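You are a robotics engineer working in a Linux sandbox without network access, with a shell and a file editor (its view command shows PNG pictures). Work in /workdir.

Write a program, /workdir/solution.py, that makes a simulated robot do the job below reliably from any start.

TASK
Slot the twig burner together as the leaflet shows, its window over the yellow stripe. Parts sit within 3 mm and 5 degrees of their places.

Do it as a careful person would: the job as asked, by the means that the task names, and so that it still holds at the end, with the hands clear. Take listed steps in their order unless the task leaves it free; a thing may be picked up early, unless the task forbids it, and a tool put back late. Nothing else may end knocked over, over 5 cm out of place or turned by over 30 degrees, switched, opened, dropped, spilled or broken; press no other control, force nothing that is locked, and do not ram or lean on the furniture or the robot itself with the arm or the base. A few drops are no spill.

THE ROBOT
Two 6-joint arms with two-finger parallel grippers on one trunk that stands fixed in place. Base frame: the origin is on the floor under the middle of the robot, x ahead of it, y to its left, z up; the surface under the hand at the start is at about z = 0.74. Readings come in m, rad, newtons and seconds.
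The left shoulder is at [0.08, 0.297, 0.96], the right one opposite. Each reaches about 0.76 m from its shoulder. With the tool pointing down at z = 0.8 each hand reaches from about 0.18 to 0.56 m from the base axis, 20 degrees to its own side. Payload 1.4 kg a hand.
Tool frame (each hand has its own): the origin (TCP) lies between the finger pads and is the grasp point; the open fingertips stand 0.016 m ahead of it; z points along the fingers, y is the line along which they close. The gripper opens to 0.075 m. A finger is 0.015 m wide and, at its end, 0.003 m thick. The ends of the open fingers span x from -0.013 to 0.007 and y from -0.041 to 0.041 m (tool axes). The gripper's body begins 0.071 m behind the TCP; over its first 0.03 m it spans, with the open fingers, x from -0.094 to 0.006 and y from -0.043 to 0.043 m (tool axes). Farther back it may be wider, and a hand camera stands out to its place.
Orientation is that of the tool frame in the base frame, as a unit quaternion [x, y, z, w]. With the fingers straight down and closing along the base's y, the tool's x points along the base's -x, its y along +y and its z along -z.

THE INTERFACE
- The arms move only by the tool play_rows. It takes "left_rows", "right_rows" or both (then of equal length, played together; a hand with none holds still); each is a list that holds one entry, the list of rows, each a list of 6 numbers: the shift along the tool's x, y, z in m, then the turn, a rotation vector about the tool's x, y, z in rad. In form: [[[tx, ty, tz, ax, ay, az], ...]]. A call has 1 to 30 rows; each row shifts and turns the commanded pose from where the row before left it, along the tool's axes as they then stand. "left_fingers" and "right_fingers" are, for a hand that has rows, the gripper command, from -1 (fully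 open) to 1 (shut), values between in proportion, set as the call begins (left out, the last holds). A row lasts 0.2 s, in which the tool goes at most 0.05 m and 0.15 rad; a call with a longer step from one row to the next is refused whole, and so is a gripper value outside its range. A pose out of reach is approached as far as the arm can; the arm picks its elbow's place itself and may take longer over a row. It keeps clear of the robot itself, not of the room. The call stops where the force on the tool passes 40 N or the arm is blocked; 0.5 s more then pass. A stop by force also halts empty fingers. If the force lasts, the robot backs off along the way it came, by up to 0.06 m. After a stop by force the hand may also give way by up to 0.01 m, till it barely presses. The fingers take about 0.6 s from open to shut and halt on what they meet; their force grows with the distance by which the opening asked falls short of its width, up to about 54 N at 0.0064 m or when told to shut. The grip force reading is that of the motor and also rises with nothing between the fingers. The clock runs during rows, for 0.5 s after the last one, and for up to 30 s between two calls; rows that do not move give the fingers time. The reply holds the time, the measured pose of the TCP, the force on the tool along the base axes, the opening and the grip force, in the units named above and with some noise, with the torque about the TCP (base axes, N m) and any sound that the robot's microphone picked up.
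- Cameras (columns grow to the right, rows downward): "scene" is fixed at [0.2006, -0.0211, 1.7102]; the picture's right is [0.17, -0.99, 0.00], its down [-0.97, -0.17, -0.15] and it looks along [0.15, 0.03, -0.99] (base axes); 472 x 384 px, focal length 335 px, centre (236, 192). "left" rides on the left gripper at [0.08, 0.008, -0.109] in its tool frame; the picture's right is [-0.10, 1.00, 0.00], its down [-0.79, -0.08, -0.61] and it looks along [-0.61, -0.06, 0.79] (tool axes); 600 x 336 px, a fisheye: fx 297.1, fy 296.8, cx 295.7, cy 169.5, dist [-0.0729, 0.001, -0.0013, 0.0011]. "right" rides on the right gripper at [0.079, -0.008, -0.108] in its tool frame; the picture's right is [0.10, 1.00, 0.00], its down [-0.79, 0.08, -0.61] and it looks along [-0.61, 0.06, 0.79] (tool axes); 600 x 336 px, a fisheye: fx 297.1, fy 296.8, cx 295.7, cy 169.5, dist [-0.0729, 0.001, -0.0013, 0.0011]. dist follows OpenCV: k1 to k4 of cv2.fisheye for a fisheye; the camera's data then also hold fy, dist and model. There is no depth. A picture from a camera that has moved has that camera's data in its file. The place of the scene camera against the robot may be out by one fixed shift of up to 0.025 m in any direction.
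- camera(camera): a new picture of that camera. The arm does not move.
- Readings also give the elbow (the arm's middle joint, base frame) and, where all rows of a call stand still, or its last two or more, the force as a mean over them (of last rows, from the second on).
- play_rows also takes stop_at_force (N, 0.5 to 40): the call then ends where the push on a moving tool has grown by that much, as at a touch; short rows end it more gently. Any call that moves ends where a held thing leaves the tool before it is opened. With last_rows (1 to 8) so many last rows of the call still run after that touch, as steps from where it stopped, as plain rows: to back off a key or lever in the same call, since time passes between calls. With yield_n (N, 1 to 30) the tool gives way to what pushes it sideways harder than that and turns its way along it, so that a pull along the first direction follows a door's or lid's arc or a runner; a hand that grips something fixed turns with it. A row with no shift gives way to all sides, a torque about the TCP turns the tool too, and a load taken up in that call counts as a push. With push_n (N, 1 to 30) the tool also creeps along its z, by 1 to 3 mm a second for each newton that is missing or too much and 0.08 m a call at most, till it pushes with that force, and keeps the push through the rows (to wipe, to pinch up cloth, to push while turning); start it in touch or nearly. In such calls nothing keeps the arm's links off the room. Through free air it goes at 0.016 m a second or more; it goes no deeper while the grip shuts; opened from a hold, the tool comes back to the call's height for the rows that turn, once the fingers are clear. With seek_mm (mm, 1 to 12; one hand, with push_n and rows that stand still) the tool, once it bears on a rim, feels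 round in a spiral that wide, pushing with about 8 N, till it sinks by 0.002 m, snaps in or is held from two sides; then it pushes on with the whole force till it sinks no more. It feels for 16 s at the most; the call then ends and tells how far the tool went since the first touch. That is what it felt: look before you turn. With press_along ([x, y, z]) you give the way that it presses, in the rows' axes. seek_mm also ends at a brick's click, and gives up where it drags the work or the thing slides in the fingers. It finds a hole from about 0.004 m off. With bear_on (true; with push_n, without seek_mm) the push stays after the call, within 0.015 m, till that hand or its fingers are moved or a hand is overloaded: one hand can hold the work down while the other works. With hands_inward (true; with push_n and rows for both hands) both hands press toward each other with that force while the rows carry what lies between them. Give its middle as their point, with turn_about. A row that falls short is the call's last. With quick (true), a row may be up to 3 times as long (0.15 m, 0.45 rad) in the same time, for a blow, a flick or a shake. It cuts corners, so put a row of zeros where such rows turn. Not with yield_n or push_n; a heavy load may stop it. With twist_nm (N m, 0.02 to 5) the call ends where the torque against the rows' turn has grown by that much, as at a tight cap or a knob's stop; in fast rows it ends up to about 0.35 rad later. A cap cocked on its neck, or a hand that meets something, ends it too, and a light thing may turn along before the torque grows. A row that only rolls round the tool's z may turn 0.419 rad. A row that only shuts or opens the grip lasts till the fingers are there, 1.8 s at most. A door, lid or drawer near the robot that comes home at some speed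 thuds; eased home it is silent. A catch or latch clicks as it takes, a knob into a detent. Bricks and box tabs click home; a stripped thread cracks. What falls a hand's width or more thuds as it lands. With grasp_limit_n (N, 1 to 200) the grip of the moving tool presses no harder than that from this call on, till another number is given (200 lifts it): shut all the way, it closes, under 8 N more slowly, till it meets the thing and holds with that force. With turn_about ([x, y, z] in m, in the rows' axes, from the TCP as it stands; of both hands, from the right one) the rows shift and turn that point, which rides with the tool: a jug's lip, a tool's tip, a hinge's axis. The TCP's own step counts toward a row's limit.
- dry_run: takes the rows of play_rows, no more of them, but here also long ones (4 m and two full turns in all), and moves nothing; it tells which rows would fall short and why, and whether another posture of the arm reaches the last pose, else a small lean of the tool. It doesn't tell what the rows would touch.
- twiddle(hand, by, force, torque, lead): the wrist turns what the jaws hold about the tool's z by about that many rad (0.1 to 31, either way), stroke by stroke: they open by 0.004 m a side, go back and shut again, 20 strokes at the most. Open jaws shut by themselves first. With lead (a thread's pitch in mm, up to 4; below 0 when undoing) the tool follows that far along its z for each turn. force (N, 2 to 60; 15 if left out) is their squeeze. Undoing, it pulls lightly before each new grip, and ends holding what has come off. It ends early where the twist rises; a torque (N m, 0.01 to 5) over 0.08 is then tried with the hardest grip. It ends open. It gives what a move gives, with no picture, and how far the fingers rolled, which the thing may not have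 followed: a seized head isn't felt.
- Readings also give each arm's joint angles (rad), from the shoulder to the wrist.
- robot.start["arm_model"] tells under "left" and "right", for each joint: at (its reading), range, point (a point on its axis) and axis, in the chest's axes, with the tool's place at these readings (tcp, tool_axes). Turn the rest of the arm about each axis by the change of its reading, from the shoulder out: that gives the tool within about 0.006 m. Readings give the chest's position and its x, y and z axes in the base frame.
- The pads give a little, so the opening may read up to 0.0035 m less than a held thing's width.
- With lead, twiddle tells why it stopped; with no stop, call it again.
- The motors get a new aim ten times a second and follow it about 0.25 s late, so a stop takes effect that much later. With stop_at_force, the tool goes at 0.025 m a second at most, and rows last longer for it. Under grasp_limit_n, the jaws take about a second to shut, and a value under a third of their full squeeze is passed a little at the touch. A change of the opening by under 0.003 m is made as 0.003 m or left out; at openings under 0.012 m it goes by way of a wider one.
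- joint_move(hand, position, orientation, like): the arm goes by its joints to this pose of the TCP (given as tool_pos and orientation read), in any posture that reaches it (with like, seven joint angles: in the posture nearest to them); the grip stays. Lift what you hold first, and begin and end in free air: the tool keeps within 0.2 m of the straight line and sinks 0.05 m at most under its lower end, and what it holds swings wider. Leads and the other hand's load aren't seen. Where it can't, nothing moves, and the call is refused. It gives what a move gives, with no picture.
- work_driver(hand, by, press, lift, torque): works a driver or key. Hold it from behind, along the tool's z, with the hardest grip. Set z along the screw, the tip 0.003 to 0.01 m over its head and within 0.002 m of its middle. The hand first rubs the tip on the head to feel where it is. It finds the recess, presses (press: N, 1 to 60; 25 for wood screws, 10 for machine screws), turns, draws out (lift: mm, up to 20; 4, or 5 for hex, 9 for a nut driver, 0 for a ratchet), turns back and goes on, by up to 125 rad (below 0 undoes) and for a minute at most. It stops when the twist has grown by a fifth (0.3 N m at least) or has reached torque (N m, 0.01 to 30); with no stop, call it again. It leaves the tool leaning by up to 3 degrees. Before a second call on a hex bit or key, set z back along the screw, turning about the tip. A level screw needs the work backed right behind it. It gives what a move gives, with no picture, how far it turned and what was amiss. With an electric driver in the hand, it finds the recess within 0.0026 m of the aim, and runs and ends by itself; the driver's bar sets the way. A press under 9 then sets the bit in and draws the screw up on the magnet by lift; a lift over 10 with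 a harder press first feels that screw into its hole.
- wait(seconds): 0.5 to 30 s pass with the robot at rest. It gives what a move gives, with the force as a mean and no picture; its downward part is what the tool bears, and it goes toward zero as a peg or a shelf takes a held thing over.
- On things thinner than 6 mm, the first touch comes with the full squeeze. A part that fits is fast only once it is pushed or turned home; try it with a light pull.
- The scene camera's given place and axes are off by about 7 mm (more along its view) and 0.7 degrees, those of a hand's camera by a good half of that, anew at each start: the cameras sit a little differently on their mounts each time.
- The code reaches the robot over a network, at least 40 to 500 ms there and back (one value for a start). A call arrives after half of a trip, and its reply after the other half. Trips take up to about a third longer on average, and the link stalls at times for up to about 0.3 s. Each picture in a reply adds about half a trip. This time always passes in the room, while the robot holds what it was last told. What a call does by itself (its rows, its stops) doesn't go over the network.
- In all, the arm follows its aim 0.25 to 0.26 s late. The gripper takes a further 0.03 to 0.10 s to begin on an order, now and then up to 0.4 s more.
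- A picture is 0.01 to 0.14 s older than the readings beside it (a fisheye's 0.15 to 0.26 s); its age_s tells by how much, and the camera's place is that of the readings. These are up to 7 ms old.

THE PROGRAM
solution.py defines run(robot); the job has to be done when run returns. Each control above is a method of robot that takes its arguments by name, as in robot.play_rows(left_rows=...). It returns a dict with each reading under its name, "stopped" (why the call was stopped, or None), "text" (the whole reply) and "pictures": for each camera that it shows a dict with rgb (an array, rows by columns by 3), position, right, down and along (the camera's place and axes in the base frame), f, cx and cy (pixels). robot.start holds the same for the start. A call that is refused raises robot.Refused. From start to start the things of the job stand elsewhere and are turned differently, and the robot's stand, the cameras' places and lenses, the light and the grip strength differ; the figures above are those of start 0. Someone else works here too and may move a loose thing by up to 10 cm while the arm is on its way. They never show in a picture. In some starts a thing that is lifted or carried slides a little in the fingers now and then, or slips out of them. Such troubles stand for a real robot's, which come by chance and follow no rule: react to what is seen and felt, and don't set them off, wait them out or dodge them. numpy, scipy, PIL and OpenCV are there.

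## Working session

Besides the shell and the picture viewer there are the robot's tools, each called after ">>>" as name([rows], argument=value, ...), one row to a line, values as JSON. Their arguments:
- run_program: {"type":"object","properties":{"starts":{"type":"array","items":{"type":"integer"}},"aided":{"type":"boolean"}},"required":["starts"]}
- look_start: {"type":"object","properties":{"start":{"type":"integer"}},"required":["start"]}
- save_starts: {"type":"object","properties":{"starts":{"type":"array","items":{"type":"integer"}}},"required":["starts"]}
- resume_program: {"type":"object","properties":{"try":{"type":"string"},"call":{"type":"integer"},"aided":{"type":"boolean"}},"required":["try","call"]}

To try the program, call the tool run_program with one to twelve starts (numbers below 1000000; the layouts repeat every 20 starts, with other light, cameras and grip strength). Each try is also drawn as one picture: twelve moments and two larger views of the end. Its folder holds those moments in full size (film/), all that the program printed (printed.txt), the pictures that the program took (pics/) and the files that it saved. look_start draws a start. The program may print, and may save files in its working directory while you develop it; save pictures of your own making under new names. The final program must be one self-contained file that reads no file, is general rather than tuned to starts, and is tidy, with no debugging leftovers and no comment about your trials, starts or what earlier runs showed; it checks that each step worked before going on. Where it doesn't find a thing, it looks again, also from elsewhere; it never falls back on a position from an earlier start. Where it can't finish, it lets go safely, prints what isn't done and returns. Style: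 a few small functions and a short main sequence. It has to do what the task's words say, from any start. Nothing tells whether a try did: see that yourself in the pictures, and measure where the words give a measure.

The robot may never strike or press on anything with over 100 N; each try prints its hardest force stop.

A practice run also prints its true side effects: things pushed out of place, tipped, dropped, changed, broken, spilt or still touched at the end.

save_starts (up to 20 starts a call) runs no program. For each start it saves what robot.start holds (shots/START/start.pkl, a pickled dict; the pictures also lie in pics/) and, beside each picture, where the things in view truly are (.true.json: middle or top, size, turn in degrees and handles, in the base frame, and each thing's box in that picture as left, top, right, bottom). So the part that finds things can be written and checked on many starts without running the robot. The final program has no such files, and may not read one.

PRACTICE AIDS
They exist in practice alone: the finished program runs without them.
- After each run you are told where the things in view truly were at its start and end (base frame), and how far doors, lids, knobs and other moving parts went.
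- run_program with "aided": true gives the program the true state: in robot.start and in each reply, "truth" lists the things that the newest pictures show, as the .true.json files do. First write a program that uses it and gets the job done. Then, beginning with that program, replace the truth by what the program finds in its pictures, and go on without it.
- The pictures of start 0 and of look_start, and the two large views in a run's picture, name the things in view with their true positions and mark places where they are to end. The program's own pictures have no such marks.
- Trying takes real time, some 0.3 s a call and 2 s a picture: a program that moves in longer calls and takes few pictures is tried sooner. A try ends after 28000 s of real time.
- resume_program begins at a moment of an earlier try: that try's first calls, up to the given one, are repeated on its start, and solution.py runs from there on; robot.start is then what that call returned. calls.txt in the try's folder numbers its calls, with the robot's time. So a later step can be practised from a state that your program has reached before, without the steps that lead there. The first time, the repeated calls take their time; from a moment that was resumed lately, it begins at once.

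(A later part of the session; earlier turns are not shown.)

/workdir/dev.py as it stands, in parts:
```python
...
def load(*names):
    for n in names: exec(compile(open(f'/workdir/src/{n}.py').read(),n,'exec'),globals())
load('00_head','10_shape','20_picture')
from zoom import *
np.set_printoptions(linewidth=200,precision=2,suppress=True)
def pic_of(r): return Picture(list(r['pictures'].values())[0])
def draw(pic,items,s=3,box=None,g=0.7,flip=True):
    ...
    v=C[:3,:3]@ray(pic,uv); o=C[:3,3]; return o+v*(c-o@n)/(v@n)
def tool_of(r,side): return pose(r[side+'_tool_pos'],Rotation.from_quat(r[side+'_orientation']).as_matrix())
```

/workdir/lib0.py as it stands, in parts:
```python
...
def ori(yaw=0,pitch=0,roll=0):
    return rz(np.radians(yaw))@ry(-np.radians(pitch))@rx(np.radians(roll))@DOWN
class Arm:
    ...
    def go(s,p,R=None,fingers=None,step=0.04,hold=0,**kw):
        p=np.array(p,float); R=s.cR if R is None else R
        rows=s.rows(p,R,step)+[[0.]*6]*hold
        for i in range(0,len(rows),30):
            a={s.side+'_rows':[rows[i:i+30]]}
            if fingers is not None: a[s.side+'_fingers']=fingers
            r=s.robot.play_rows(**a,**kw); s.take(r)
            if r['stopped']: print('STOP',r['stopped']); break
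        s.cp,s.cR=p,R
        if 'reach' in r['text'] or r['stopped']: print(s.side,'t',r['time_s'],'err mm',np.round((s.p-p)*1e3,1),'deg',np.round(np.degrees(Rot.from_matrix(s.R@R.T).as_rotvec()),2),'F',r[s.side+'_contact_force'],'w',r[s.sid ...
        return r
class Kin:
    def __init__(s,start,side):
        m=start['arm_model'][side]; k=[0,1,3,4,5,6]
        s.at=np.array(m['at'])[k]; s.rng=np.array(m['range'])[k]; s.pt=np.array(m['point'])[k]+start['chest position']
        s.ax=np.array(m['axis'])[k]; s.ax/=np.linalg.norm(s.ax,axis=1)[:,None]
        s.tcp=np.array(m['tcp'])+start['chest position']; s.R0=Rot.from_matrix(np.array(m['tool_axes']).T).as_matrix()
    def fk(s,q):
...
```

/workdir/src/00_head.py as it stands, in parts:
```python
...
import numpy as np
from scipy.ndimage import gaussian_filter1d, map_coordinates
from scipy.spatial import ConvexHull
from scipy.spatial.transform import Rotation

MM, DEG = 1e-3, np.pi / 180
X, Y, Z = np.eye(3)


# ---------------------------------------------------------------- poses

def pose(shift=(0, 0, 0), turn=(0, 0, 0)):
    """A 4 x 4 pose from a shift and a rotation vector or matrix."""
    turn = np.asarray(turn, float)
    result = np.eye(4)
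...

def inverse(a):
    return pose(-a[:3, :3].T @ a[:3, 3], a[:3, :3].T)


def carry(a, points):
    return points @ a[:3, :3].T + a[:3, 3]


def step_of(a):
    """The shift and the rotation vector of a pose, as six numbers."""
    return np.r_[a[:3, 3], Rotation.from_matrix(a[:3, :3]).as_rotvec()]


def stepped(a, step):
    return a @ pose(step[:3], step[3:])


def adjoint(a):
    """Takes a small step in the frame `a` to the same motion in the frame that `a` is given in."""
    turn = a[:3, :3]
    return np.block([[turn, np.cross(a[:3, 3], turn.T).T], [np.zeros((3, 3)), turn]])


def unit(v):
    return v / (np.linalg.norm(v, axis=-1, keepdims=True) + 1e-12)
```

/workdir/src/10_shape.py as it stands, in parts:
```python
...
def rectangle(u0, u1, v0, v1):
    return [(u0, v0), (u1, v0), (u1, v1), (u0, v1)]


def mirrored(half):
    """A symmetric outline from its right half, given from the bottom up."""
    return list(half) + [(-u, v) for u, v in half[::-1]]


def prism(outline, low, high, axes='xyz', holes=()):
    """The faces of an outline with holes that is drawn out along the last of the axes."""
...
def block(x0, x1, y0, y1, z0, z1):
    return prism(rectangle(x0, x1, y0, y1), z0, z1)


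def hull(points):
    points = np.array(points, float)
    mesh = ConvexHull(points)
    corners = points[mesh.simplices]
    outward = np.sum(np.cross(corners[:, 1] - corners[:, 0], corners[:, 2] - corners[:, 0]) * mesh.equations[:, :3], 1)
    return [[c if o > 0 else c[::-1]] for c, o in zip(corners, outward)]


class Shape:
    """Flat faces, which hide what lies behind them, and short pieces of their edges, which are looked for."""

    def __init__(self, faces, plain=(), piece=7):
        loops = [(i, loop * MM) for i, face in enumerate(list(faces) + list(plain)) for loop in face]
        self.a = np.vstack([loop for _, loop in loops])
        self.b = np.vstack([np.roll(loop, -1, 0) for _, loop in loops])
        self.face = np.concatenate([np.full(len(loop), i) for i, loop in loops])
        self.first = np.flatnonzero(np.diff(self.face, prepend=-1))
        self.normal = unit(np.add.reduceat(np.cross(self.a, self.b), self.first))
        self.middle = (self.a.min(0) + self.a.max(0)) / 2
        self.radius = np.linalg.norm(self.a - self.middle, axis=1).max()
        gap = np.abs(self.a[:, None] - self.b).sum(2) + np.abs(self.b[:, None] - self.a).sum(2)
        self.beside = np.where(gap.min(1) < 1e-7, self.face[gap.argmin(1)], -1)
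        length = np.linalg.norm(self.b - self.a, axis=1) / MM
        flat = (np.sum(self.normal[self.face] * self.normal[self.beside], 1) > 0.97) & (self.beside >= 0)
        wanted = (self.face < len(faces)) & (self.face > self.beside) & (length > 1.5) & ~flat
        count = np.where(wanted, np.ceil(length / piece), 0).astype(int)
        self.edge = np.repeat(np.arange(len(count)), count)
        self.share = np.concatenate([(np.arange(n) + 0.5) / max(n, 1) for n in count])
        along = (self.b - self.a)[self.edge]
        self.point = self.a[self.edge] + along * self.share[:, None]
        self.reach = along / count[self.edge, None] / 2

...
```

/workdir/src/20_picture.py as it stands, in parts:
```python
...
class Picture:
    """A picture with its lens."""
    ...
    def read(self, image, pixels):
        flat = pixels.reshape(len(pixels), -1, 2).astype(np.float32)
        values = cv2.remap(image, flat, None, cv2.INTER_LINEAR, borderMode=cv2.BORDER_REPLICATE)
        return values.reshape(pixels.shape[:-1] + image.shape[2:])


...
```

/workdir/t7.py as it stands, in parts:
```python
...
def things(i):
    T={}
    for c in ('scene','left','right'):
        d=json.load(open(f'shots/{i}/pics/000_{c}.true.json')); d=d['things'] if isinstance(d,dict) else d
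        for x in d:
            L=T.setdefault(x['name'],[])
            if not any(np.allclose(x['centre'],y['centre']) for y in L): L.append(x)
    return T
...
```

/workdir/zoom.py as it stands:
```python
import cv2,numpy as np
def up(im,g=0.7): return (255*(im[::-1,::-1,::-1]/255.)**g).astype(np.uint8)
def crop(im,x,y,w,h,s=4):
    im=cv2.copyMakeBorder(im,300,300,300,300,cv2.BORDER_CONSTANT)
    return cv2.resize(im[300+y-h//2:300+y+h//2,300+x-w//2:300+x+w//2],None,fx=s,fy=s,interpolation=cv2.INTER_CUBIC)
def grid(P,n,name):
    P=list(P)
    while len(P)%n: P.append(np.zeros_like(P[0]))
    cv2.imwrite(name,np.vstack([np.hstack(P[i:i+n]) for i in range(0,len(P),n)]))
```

View /workdir/view/a.png

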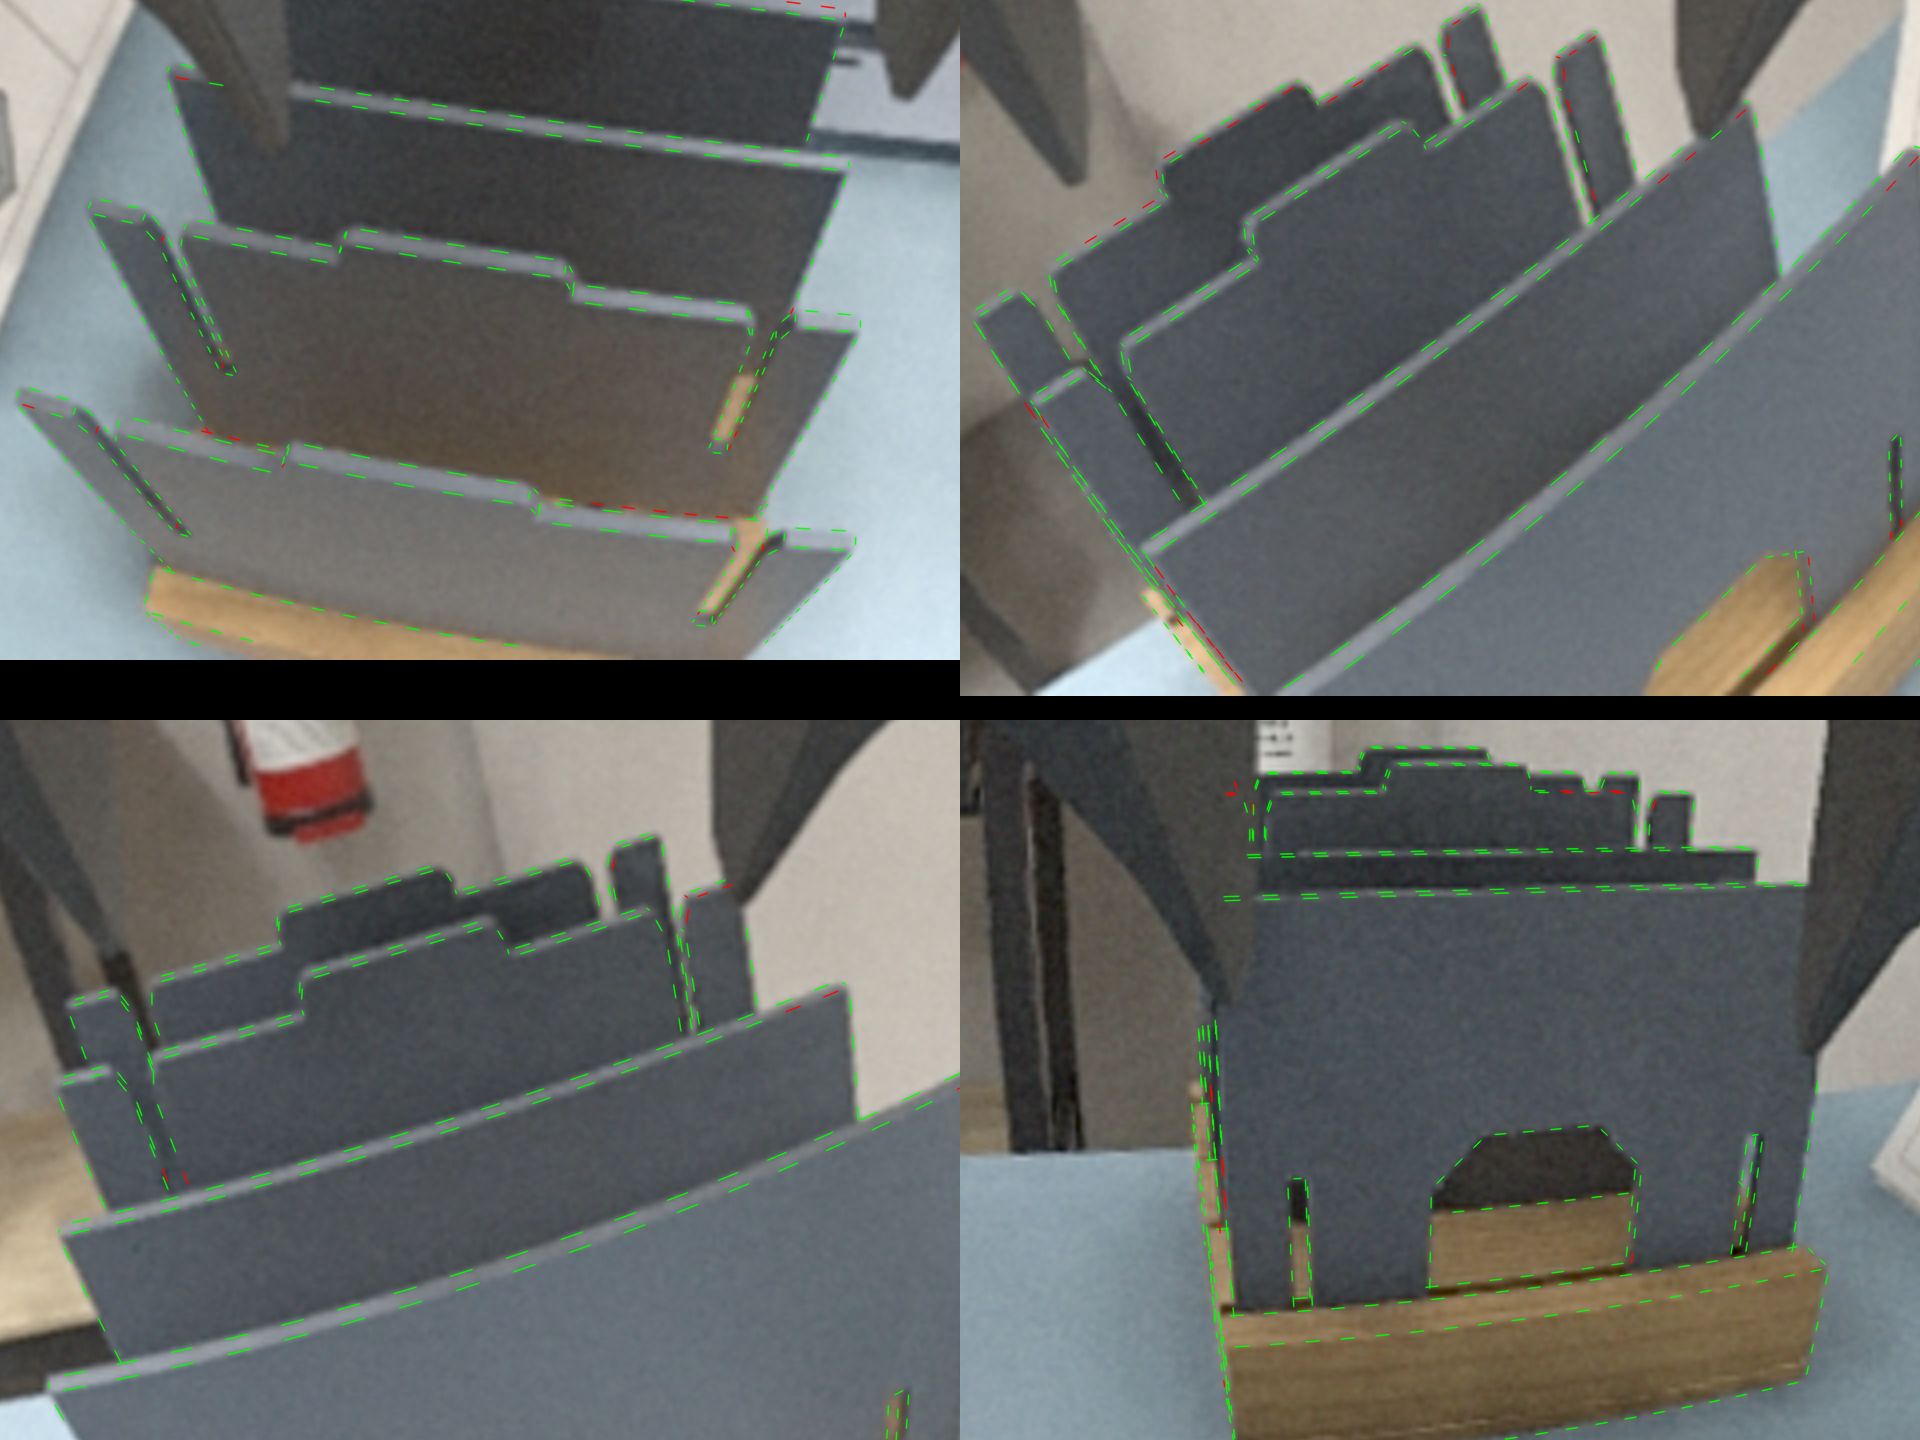

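View /workdir/view/c.png

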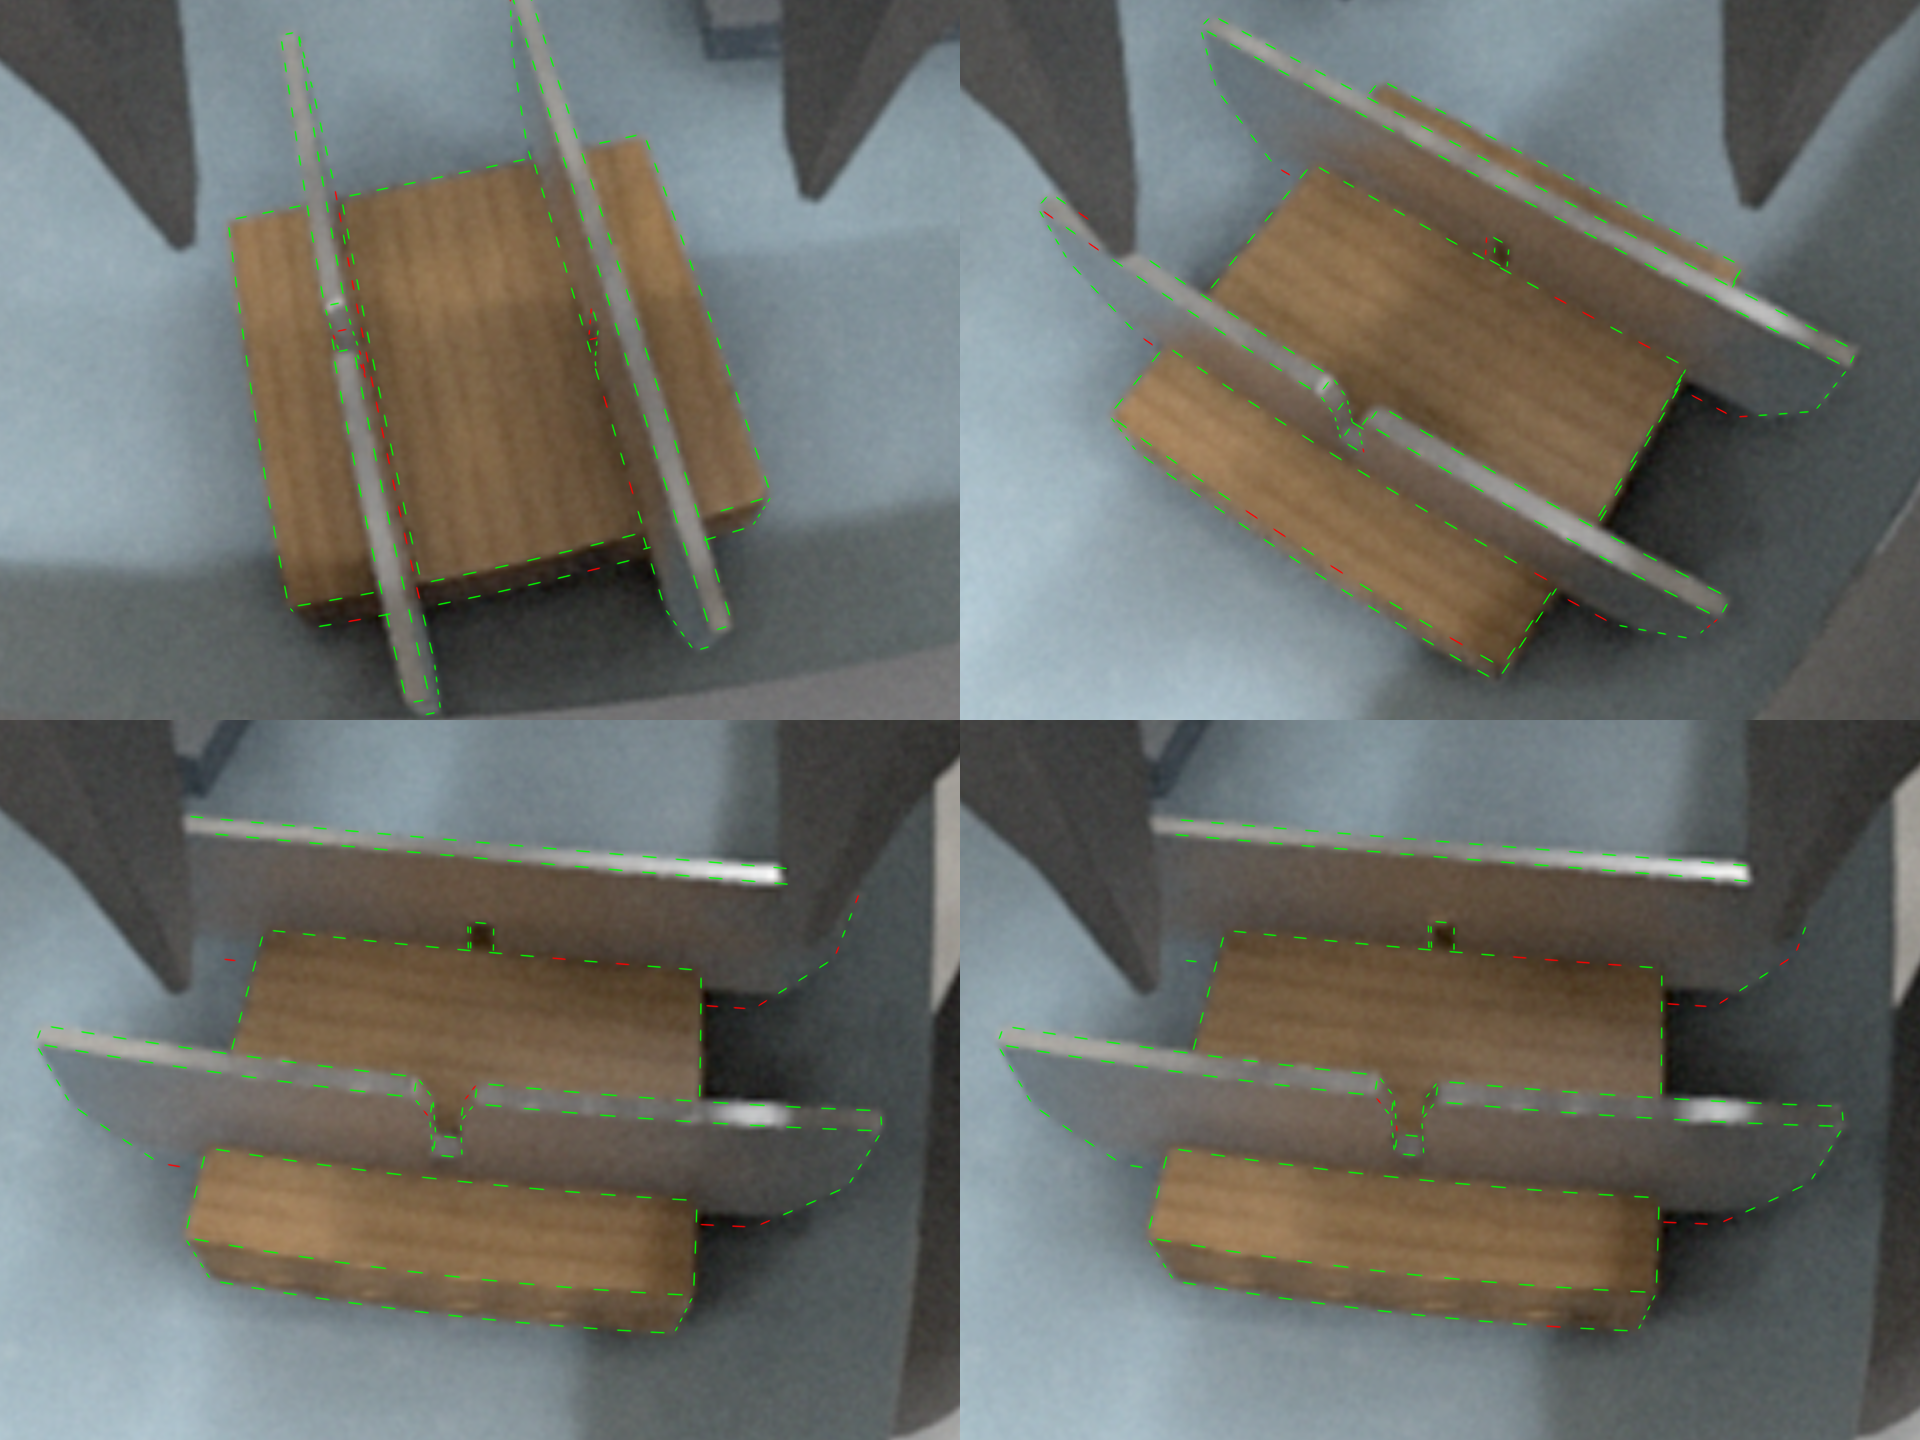

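```bash
cd /workdir && python3 - <<'EOF'
s=open('src/00_head.py').read()
s=s.replace("from scipy.ndimage import gaussian_filter1d, map_coordinates\nfrom scipy.spatial import ConvexHull\n","from scipy.linalg import block_diag\nfrom scipy.ndimage import gaussian_filter1d\n")
s=s.replace("X, Y, Z = np.eye(3)\n","X, Y, Z = np.eye(3)\nTABLE = 0.74\nDOWN = np.diag([-1., 1, -1, 1])\n\n\nclass Trouble(Exception):\n    \"\"\"A step that could not be done.\"\"\"\n")
s=s.replace('''def inverse(a):
    return pose(-a[:3, :3].T @ a[:3, 3], a[:3, :3].T)


def carry(a, points):
    return points @ a[:3, :3].T + a[:3, 3]
''','''def inverse(a):
    return np.linalg.inv(a)


def carry(a, points):
    """Points that are given in the frame `a`, in the frame that `a` is given in."""
    return points @ a[:3, :3].T + a[:3, 3]


def raised(a, height):
    return pose(height * Z) @ a
''')
s=s.replace('''def unit(v):''','''def between(a, b, count):
    """So many even steps on the straight way from one pose to another."""
    step = step_of(inverse(a) @ b)
    return [stepped(a, step * (k + 1) / count) for k in range(count)]


def unit(v):''')
open('src/00_head.py','w').write(s)
s=open('src/10_shape.py').read()
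a=s.index('def hull(');b=s.index('class Shape')
s=s[:a]+s[b:]
s=s.replace('''        self.middle = (self.a.min(0) + self.a.max(0)) / 2
''','''        self.middle, self.half = (self.a.max(0) + self.a.min(0)) / 2, np.ptp(self.a, axis=0) / 2
''')
open('src/10_shape.py','w').write(s)
EOF
cat > src/15_parts.py <<'EOF'
def sheet(half, holes=()):
    return Shape(prism(mirrored(half), -1.5, 1.5, 'xzy', holes), piece=6)


def foot_shape():
    holes = [rectangle(-41.6, 41.6, *y) for y in ((-43.2, -29.2), (-26.5, 26.5), (29.2, 43.2))]
    holes += [rectangle(-25.7, 25.7, y - 2, y + 2) for y in (-48.05, 48.05)]
    stripe = [np.c_[rectangle(-70.85, -60.85, -30, 30), np.full(4, 12.05)]]
    return Shape(prism(rectangle(-75, 75, -75, 75), 0, 12, holes=holes) + [stripe], block(-44, 44, -52, 52, 0, 4))


def grate_shape():
    gaps = [rectangle(x - 3.5, x + 3.5, -22.3, 22.3) for x in (np.arange(6) - 2.5) * 12.7]
    top = prism(rectangle(-41, 41, -26, 26), 18, 24, holes=gaps)
    rails = prism(mirrored([(22.3, 18), (22.3, 0), (26, 0), (26, 24)]), -41, 41, 'yzx')
    return Shape(top[:2] + top[6:] + [face for face in rails if face[0][:, 2].min() < 18], piece=6)


def flue_shape():
    holes = [rectangle(-31, 31, -24.7, 24.7)] + [rectangle(-19, 19, y - 2.5, y + 2.5) for y in (-48, 48)]
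    faces = prism(rectangle(-58, 58, -58, 58), 0, 3, holes=holes)
    for half, (low, high), axes in ((33.9, (24.7, 27.7), 'xzy'), (24.7, (31, 33.9), 'yzx')):
        wall = mirrored([(half, 3), (half, 20), (4, 20), (2, 16), (2, 12)])
        faces += prism(wall, low, high, axes) + prism(wall, -high, -low, axes)
    return Shape(faces, piece=6)


def comb_shape(length, width, height, slots, gap):
    outline = [(-width / 2, 0), (width / 2, 0), (width / 2, height)]
    for y in sorted(slots, reverse=True):
        outline += [(y + gap / 2, height), (y + gap / 2, 6), (y - gap / 2, 6), (y - gap / 2, height)]
    return Shape(prism(outline + [(-width / 2, height)], -length / 2, length / 2, 'yzx'))


def hand_shape(opening):
    """The two fingers, whose edges are looked for, and the rest of the hand, which only hides things."""
    def ring(side, z, near, far):
        inner = opening / 2 + 0.2 - 0.052 * z
        return np.array([(7.35, inner, z), (7.35, opening / 2 + near, z), (0.922 * z - 17.2, opening / 2 + far, z),
                         (0.922 * z - 17.2, inner, z)]) * (1, side, 1)

    fingers, rest = [], block(-94, 8, -50, 50, -101, -66) + block(-78, -10, -34, 34, -270, -101)
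    for side in (1, -1):
        rings = [ring(side, 13.9, 2.95, 2), ring(side, -12.6, 7.5, 3.5), ring(side, -50, 22.8, 8)]
        loops = [rings[0]] + [np.array([a[i], a[i - 1], b[i - 1], b[i]]) for a, b in zip(rings, rings[1:]) for i in range(4)]
        fingers += [[loop[::side]] for loop in loops]
        rest += block(-90, 8, *sorted((side * (opening / 2 + 2), side * (opening / 2 + 24))), -66, -50)
    return Shape(fingers, rest + block(-20, 12, -65, 65, -80, -64) + block(68, 94, -20, 20, -135, -114), piece=4)


SIDE_PLATE = [(23, 0), (25, 2), (25, 7.5), (62, 7.5), (62, 117.4), (51.9, 117.4), (49.9, 111.5), (49.9, 62.5),
              (46.1, 62.5), (46.1, 111.5), (44.1, 117.4), (18, 117.4), (18, 120), (16.5, 124)]
END_PLATE = [(44.1, 0), (46.1, 6), (46.1, 55.7), (49.9, 55.7), (49.9, 6), (51.9, 0), (62, 0), (62, 110)]
WINDOW = mirrored([(22, 20), (22, 51.6), (11.3, 62.3)])
LOWER_BAR = [(28, 0), (30, 5), (44, 5), (56, 16), (56, 33), (3.9, 33), (2, 28), (2, 17)]
UPPER_BAR = [(2, 17.5), (2, 5), (3.9, 0), (22, 0), (24, 5), (44, 5), (56, 16), (56, 33)]


EOF
cat > src/30_belief.py <<'EOF'


# ---------------------------------------------------------------- what is known, and how well

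def doubt(shift, turn):
    """Six standard deviations from one or three in mm and one or three in degrees."""
    return np.r_[np.broadcast_to(shift, 3) * MM, np.broadcast_to(turn, 3) * DEG]


class Belief:
    """A Kalman filter over the errors of the arms and of the bodies' poses."""

    def __init__(self):
        self.cover = np.zeros((0, 0))
        self.members = []

    def enrol(self, member, doubts):
        first = len(self.cover)
        self.cover = block_diag(self.cover, np.diag(np.square(doubts)))
        self.members.append(member)
        return np.arange(first, len(self.cover))

    def slopes(self, cells=(), values=None):
        """How six numbers change with each of the errors."""
        result = np.zeros((6, len(self.cover)))
        result[:, list(cells)] = np.eye(6, len(cells)) if values is None else values
        return result

    def spread(self, slopes):
        return slopes @ self.cover @ slopes.T

    def rewrite(self, cells, slopes, fresh):
        """Makes the errors in these cells a linear function of all errors, plus a fresh covariance."""
        self.cover[cells] = slopes @ self.cover
        self.cover[:, cells] = self.cover @ slopes.T
        self.cover[np.ix_(cells, cells)] += fresh

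    def learn(self, expect, seen, firm):
        """Takes in a pose seen with the information `firm`; `expect` gives the believed pose and its slopes."""
        total = np.zeros(len(self.cover))
        for _ in range(3):
            place, slopes = expect()
            gain = self.cover @ slopes.T @ np.linalg.solve(np.eye(6) + firm @ self.spread(slopes), firm)
            change = gain @ (slopes @ total - step_of(inverse(seen) @ place)) - total
            total += change
            for member in self.members:
                member.correct(change[member.cells])
        self.cover -= gain @ slopes @ self.cover
        self.cover = (self.cover + self.cover.T) / 2


class Body:
    """A rigid thing on the table or in a hand. Its frame lies under its middle, x along its length."""

    def __init__(self, belief, name, shape):
        self.belief, self.name, self.shape = belief, name, shape
        self.holder, self.place = None, None
        self.cells = belief.enrol(self, np.zeros(6))

    def correct(self, step):
        if self.place is not None:
            self.place = stepped(self.place, step)

    @property
    def pose(self):
        return self.holder.tool @ self.place if self.holder else self.place

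    def slopes(self):
        own = self.belief.slopes(self.cells, adjoint(self.pose))
        return own + self.holder.slopes() if self.holder else own

    def put(self, place, doubts, on=None):
        """Believes it to be at this place in the base frame, or in the frame of the body that it stands on."""
        self.holder, self.place = None, place if on is None else on.pose @ place
        slopes = self.belief.slopes() if on is None else adjoint(inverse(self.place)) @ on.slopes()
        self.belief.rewrite(self.cells, slopes, np.diag(doubts ** 2))

    def loosen(self, doubts, about=(0, 0, 0)):
        """Allows for a shift, and for a turn about a point of its own frame."""
        lever = adjoint(pose(about)) * doubts
        self.belief.cover[np.ix_(self.cells, self.cells)] += lever @ lever.T

    def hand_to(self, holder):
        """From now on it moves with this arm, or with none."""
        now, slopes = self.pose, self.slopes() - (holder.slopes() if holder else 0)
        self.holder, self.place = holder, inverse(holder.tool) @ now if holder else now
        self.belief.rewrite(self.cells, adjoint(inverse(now)) @ slopes, 0)
EOF
cat > src/40_arm.py <<'EOF'


# ---------------------------------------------------------------- arms

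JOINTS = [0, 1, 3, 4, 5, 6]
HAND_BALLS = np.array([(x, y, -80, 24) for x in (-75, -45, -12) for y in (-40, 0, 40)]
                      + [(-44, 0, -122, 38), (82, 0, -112, 22), (50, 0, -118, 12), (20, 0, -118, 12)]) * MM
FINGER_BALLS = np.array([(3, 1, 9, 7), (-1, 2, -4, 10), (-4, 5, -22, 13), (-24, 4, -24, 13),
                         (-8, 11, -46, 17), (-40, 9, -46, 17), (-70, 9, -56, 17)]) * MM


class Chain:
    """The joints of an arm. Its methods take many postures or poses at a time."""

    def __init__(self, start, side):
        model = start['arm_model'][side]
        chest = pose(start['chest position'], np.array(start['chest axes']).T)
        self.at, self.limits = np.array(model['at'])[JOINTS], np.array(model['range'])[JOINTS]
        self.points = carry(chest, np.array(model['point'])[JOINTS])
        self.axes = unit(np.array(model['axis'])[JOINTS] @ chest[:3, :3].T)
        self.tool = chest @ pose(model['tcp'], Rotation.from_matrix(np.array(model['tool_axes']).T).as_matrix())
        self.crossed = np.cross(self.axes[:, None], -np.eye(3))

    def forward(self, angles):
        """The tool's pose, and a point on each joint's axis with its direction."""
        turn = (angles - self.at)[..., None, None]
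        joints = np.zeros(angles.shape + (4, 4)) + np.eye(4)
        joints[..., :3, :3] += np.sin(turn) * self.crossed + (1 - np.cos(turn)) * (self.crossed @ self.crossed)
        joints[..., :3, 3] = self.points - np.einsum('...jab,jb->...ja', joints[..., :3, :3], self.points)
        for j in range(1, 6):
            joints[..., j, :, :] = joints[..., j - 1, :, :] @ joints[..., j, :, :]
        points, axes = (np.einsum('...jab,jb->...ja', joints[..., :3, :3], v) for v in (self.points, self.axes))
        return joints[..., 5, :, :] @ self.tool, points + joints[..., :3, 3], axes

    def solve(self, goals, near=None):
        """The joint angles for these poses, and how far each posture stays from the ends of the arm's range."""
        goals = np.asarray(goals)
        if near is None:
            ahead = goals[..., :3, 3] - self.points[0]
            heading = np.arctan2(ahead[..., 1], ahead[..., 0])
            facing = np.arctan2(-goals[..., 0, 1], goals[..., 1, 1])
            roll = (heading - facing + np.pi) % (2 * np.pi) - np.pi
            near = np.multiply.outer(-heading, np.eye(6)[0]) + np.multiply.outer(-roll, np.eye(6)[5]) + (0, 0.5, 1.5, 0.8, 1.57, 0)
        angles = np.zeros(goals.shape[:-2] + (6,)) + near
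        for _ in range(20):
            tool, points, axes = self.forward(angles)
            turn = Rotation.from_matrix(goals[..., :3, :3] @ np.swapaxes(tool[..., :3, :3], -1, -2)).as_rotvec()
            miss = np.concatenate([goals[..., :3, 3] - tool[..., :3, 3], turn], -1)
            if np.abs(miss).max() < 1e-6:
                break
            rates = np.concatenate([np.cross(axes, tool[..., None, :3, 3] - points), axes], -1)
            step = np.linalg.solve(rates @ np.swapaxes(rates, -1, -2) + 1e-5 * np.eye(6), rates @ miss[..., None])[..., 0]
            angles += step / np.maximum(1, np.abs(step).max(-1, keepdims=True) / 0.4)
        stretch = np.linalg.norm(points[..., 3, :] - points[..., 1, :], axis=-1)
        full = np.linalg.norm(np.diff(self.points[1:4], axis=0), axis=1).sum()
        room = np.minimum(np.minimum(angles - self.limits[:, 0], self.limits[:, 1] - angles).min(-1), (full - stretch) * 10)
        return angles, np.where(np.abs(miss).max(-1) < 1e-4, room, -1)


class Arm:
    """An arm with its camera. `read` is the tool's pose as the motors tell it, `tool` as it is believed to be."""

    ERRORS = np.r_[np.full(6, 0.02),                    # joint offsets
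                   0, 0.003, 0.004, 0.015, 0.02, 0.01,  # sag for each N m of weight
                   np.full(6, 0.001),                   # backlash
                   np.full(6, 0.0012),                  # what changes with each move
                   doubt(3, 0.3),                       # the shoulder's place
                   doubt((3, 3, 5), 0.3)]               # the camera's place

    def __init__(self, robot, belief, side):
        self.robot, self.belief, self.side = robot, belief, side
        self.chain = Chain(robot.start, side)
        self.cells = belief.enrol(self, self.ERRORS)
        self.errors = np.zeros(len(self.cells))
        self.errors[12] = 0.002
        self.angles, self.lash, self.held = self.chain.at, np.zeros(6), None
        self.take(robot.start)
        self.aim = self.read
        self.mount = inverse(self.read) @ Picture(robot.start['pictures'][side]).given

    def correct(self, change):
        self.errors += change
        self.refresh()

    def bends(self, angles):
        """How the joints' true angles differ from these readings with each of the errors."""
        tool, points, axes = self.chain.forward(angles)
        centres = np.vstack([(points[1:3] + points[2:4]) / 2, points[4:], carry(tool, (-0.044, 0, -0.08)), tool[:3, 3]])
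        weights = np.r_[15, 10, 5, 4, 7, self.held.weight if self.held else 0]
        torque = [axes[j] @ np.cross(centres - points[j], -Z)[max(j - 1, 0):].T @ weights[max(j - 1, 0):] for j in range(6)]
        return np.hstack([np.eye(6), np.diag(torque), np.diag(self.lash), np.eye(6)])

    def refresh(self):
        shoulder = pose(self.chain.points[0])
        self.base = stepped(shoulder, self.errors[24:30]) @ inverse(shoulder)
        bent, points, axes = self.chain.forward(self.angles + self.bend @ self.errors[:24])
        self.tool = self.base @ bent @ inverse(self.chain.forward(self.angles)[0]) @ self.read
        self.rates = np.hstack([np.c_[np.cross(points, axes), axes].T @ self.bend, adjoint(shoulder)])

    def slopes(self):
        return self.belief.slopes(self.cells[:30], self.rates)

    def camera(self):
        """The camera's believed pose and its slopes."""
        place = stepped(self.tool @ self.mount, self.errors[30:])
        return place, self.slopes() + self.belief.slopes(self.cells[30:], adjoint(place))

    def take(self, reply):
        self.reply = reply
        self.opening = reply[self.side + '_width']
        self.shape = hand_shape(self.opening / MM)
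        self.arrive(pose(reply[self.side + '_tool_pos'], Rotation.from_quat(reply[self.side + '_orientation']).as_matrix()))

    def arrive(self, read):
        """Notes a new reading; the farther the joints went, the less of their last error holds."""
        angles = self.chain.solve(read, self.angles)[0]
        went, self.angles, self.read = angles - self.angles, angles, read
        self.lash = np.clip(self.lash - went / 0.0022, -1, 1)
        kept = np.exp(-np.abs(went) / 0.01 - np.abs(went).max() / 0.03)
        passing, offsets = self.cells[18:24], self.cells[:6]
        self.errors[18:24] *= kept
        self.belief.rewrite(passing, self.belief.slopes(passing, np.diag(kept)), np.diag((1 - kept ** 2) * self.ERRORS[18:24] ** 2))
        self.belief.cover[offsets, offsets] += np.abs(went) * 0.0015 ** 2
        self.bend = self.bends(angles)
        self.refresh()

    def posture(self, goal):
        """The readings of the joints at which the tool truly is at this pose."""
        angles = self.chain.solve(inverse(self.base) @ goal)[0]
        return angles - self.bends(angles) @ self.errors[:24]

    def play(self, aims, rest=1, opening=None, **options):
        """Plays one row to each of these poses and tells whether they all ran."""
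        aims = [self.aim] + list(aims)
        rows = [step_of(inverse(a) @ b).tolist() for a, b in zip(aims, aims[1:])] + [[0.] * 6] * rest
        if opening is not None:
            options[self.side + '_fingers'] = float(np.clip(1 - opening / 0.0375, -1, 1))
        for first in range(0, len(rows), 30):
            self.take(self.robot.play_rows(**{self.side + '_rows': [rows[first:first + 30]]}, **options))
            if self.reply['stopped'] or 'out of reach' in self.reply['text']:
                self.aim = self.read
                return False
        self.aim = aims[-1]
        return True

    def travel(self, postures, pace=0.035, **options):
        """Goes through these postures by the joints."""
        way = [self.chain.solve(self.aim, self.angles)[0]] + list(postures)
        aims = []
        for a, b in zip(way, way[1:]):
            tools = self.chain.forward(np.linspace(a, b, 9))[0]
            steps = np.array([step_of(step) for step in inverse(tools[:-1]) @ tools[1:]])
            need = max(np.linalg.norm(steps[:, :3], axis=1).max() / pace, np.linalg.norm(steps[:, 3:], axis=1).max() / 0.13)
            aims += list(self.chain.forward(np.linspace(a, b, int(8 * need) + 2)[1:])[0])
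        return self.play(aims, **options)

    def nudged(self, goal):
        """The aim that moves the tool from where it is to this pose nearby."""
        return self.aim @ inverse(self.tool) @ goal

    def glide(self, goal, pace=0.015, **options):
        """Goes straight toward this pose, by as much as it now lacks."""
        step = step_of(inverse(self.tool) @ goal)
        count = int(max(np.linalg.norm(step[:3]) / pace, np.linalg.norm(step[3:]) / 0.08)) + 1
        return self.play(between(self.aim, self.nudged(goal), count), **options)

    def settle(self, goal, within=1.2 * MM, tries=4):
        """Corrects what the soft joints leave over."""
        for _ in range(tries):
            miss = step_of(inverse(self.tool) @ goal)
            if np.linalg.norm(miss * (1, 1, 1, 0.08, 0.08, 0.08)) < within:
                break
            self.glide(goal)

    def grip(self, opening, **options):
        self.play([], rest=4, opening=opening, **options)

    def balls(self, angles, opening, load=None):
        """Balls (x, y, z, radius) round the arm and round a load, given in the tool's frame, in many postures."""
        tool, points, _ = self.chain.forward(angles + self.bend @ self.errors[:24])
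        finger = FINGER_BALLS + (0, opening / 2, 0, 0)
        hand = np.vstack([finger, finger * (1, -1, 1, 1), HAND_BALLS] + ([] if load is None else [load]))
        links = [points[..., j, :] * (1 - t) + points[..., j + 1, :] * t for j in (1, 2) for t in np.arange(1, 6) / 5]
        links = np.stack(links[2:] + [points[..., 4, :]], -2)
        centres = np.concatenate([links, hand[:, :3] @ np.swapaxes(tool[..., :3, :3], -1, -2) + tool[..., None, :3, 3]], -2)
        radii = np.r_[np.full(links.shape[-2], 0.046), hand[:, 3]]
        return np.concatenate([carry(self.base, centres), np.broadcast_to(radii[:, None], centres.shape[:-1] + (1,))], -1)
EOF
cat > t11.py <<'EOF'
from dev import *
load('15_parts','30_belief','40_arm')
from lib0 import ori
st=pickle.load(open('shots/0/start.pkl','rb'))
class R: start=st
B=Belief()
for side in ('left','right'):
    A=Arm(R,B,side); print(A.chain.axes, A.angles, st[side+'_joint angles'])
    for p,y,pi in (((.45,.05,.9),0,30),((.45,.05,.9),-60,30),((.4,-.05,.9),60,30)):
        t=time.time(); print(A.chain.solve(pose(p,ori(y,pi))),time.time()-t)
G=np.array([pose((.45,.05,.9),ori(y,p)) for y in range(-100,100,5) for p in range(0,60,2)])
t=time.time(); q,m=A.chain.solve(G); print(len(G),time.time()-t,(m>0).mean())
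t=time.time(); hand_shape(30); print(time.time()-t)
EOF
python3 t11.py
```

```text
Traceback (most recent call last):
  File "/workdir/t11.py", line 6, in <module>
    B=Belief()
      ^^^^^^
NameError: name 'Belief' is not defined
```

```bash
cd /workdir && sed -i "s/^load('00_head','10_shape','20_picture')/load(*[os.path.basename(f)[:-3] for f in sorted(glob.glob('\/workdir\/src\/[0-8]*.py'))])/" dev.py && sed -i "/^load(/d" t11.py && python3 t11.py; python3 - <<'EOF'
import pickle,numpy as np
np.set_printoptions(precision=3,suppress=True,linewidth=200)
for i in (0,1,2,3,8,13):
    st=pickle.load(open(f'/workdir/shots/{i}/start.pkl','rb'))
    for s in ('left','right'):
        m=st['arm_model'][s]; print(i,s,np.array(m['at']),np.array(m['point'][0]),np.array(m['axis'])[[0,1,6]].ravel(),st[s+'_tool_pos'],st[s+'_orientation'],st['chest position'])
print(st['arm_model']['right']['range'])
EOF
```

```text
[[ 0.    0.   -1.  ]
 [ 0.14  0.99  0.  ]
 [ 0.14  0.99  0.  ]
 [ 0.14  0.99  0.  ]
 [ 0.99 -0.14  0.  ]
 [-0.    0.01  1.  ]] [0.14 0.32 1.55 1.27 1.56 0.14] [0.138, 0.319, 0.0, 1.553, 1.267, 1.566, 0.138]
(array([0.63, 0.51, 1.53, 0.66, 1.87, 0.56]), array(0.87)) 0.0014393329620361328
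(array([ 0.52,  0.5 ,  1.56,  0.63,  1.32, -0.47]), array(0.91)) 0.0007719993591308594
(array([ 0.89,  1.37, -0.05,  2.03,  2.06,  1.98]), array(-1.)) 0.003016233444213867
[[ 0.    0.    1.  ]
 [-0.74  0.67  0.  ]
 [-0.74  0.67  0.  ]
 [-0.74  0.67  0.  ]
 [-0.67 -0.74  0.  ]
 [-0.01  0.01 -1.  ]] [0.84 0.43 1.29 1.42 1.56 0.83] [0.836, 0.435, 0.0, 1.286, 1.421, 1.562, 0.831]
(array([0.79, 0.81, 1.03, 0.92, 1.94, 0.72]), array(0.4)) 0.002043008804321289
(array([0.81, 1.17, 0.4 , 1.74, 2.07, 1.9 ]), array(-1.)) 0.003025531768798828
(array([ 0.59,  0.34,  1.79,  0.54,  1.35, -0.41]), array(1.)) 0.0012645721435546875
1200 0.1895923614501953 0.445
0.004783153533935547
0 left [0.137 0.319 0.    1.554 1.267 1.566 0.138] [ 0.06   0.3   -0.041] [ 0.     0.    -1.     0.137  0.991  0.    -0.001  0.005  1.   ] [0.3675, 0.2507, 0.9547] [0.0, 1.0, -0.003, 0.0] [0.0002, 0.0001, 0.9601]
0 right [0.835 0.434 0.    1.287 1.421 1.563 0.831] [ 0.06  -0.3   -0.041] [ 0.     0.     1.    -0.742  0.671  0.    -0.006  0.005 -1.   ] [0.2714, -0.0156, 0.982] [-0.003, 1.0, 0.003, -0.003] [0.0002, 0.0001, 0.9601]
1 left [ 0.065 -0.045  0.     1.832  1.355  1.566  0.066] [ 0.06   0.3   -0.041] [ 0.     0.    -1.     0.065  0.998  0.     0.001  0.005  1.   ] [0.2756, 0.282, 0.9896] [-0.001, 1.0, -0.003, -0.001] [0.0001, 0.0001, 0.9599]
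1 right [0.915 0.59  0.    1.165 1.393 1.575 0.909] [ 0.06  -0.3   -0.041] [ 0.     0.     1.    -0.793  0.61   0.    -0.    -0.007 -1.   ] [0.271, 0.03, 0.9533] [-0.003, 1.0, -0.003, 0.0] [0.0001, 0.0001, 0.9599]
2 left [0.24  0.184 0.    1.727 1.235 1.57  0.242] [ 0.06   0.3   -0.041] [ 0.     0.    -1.     0.238  0.971  0.     0.005 -0.001  1.   ] [0.3251, 0.2239, 0.9542] [-0.001, 1.0, 0.0, -0.003] [0.0, -0.0001, 0.96]
2 right [0.827 0.417 0.    1.318 1.407 1.565 0.824] [ 0.06  -0.3   -0.041] [ 0.     0.     1.    -0.736  0.677  0.    -0.004  0.004 -1.   ] [0.2713, -0.0211, 0.9806] [-0.002, 1.0, 0.002, -0.003] [0.0, -0.0001, 0.96]
3 left [0.52  0.236 0.    1.656 1.246 1.573 0.517] [ 0.06   0.3   -0.041] [ 0.     0.    -1.     0.497  0.868  0.    -0.004 -0.     1.   ] [0.3059, 0.1345, 0.9556] [0.001, 1.0, 0.0, 0.002] [-0.0001, -0.0001, 0.96]
3 right [0.305 0.273 0.    1.615 1.253 1.567 0.307] [ 0.06  -0.3   -0.041] [ 0.     0.     1.    -0.3    0.954  0.    -0.     0.004 -1.   ] [0.3429, -0.1965, 0.9546] [0.001, 1.0, 0.002, 0.0] [-0.0001, -0.0001, 0.96]
8 left [0.165 0.077 0.    1.706 1.364 1.564 0.165] [ 0.06   0.3   -0.041] [ 0.     0.    -1.     0.164  0.986  0.     0.005  0.006  1.   ] [0.303, 0.2511, 0.9906] [0.0, 1.0, -0.003, -0.003] [0.0001, -0.0, 0.96]
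8 right [-0.345  0.11   0.     1.818  1.211  1.582 -0.343] [ 0.06  -0.3   -0.041] [ 0.     0.     1.     0.338  0.941  0.    -0.002 -0.012 -1.   ] [0.2978, -0.4031, 0.9527] [0.001, 1.0, -0.006, -0.001] [0.0001, -0.0, 0.96]
13 left [0.185 0.107 0.    1.811 1.225 1.576 0.186] [ 0.06   0.3   -0.041] [ 0.     0.    -1.     0.184  0.983  0.    -0.    -0.005  1.   ] [0.3099, 0.246, 0.9551] [-0.001, 1.0, 0.003, 0.0] [0.0001, -0.0, 0.9598]
13 right [-0.324  0.115  0.     1.82   1.209  1.581 -0.322] [ 0.06  -0.3   -0.041] [ 0.     0.     1.     0.318  0.948  0.    -0.006 -0.009 -1.   ] [0.3001, -0.397, 0.9508] [0.001, 1.0, -0.004, -0.003] [0.0001, -0.0, 0.9598]
[[-2.58309, 3.01942], [-1.53589, 2.05949], [0.0, 0.0], [0.03491, 3.05433], [-1.53589, 1.53589], [0.03491, 3.10669], [-2.05949, 2.05949]]
```

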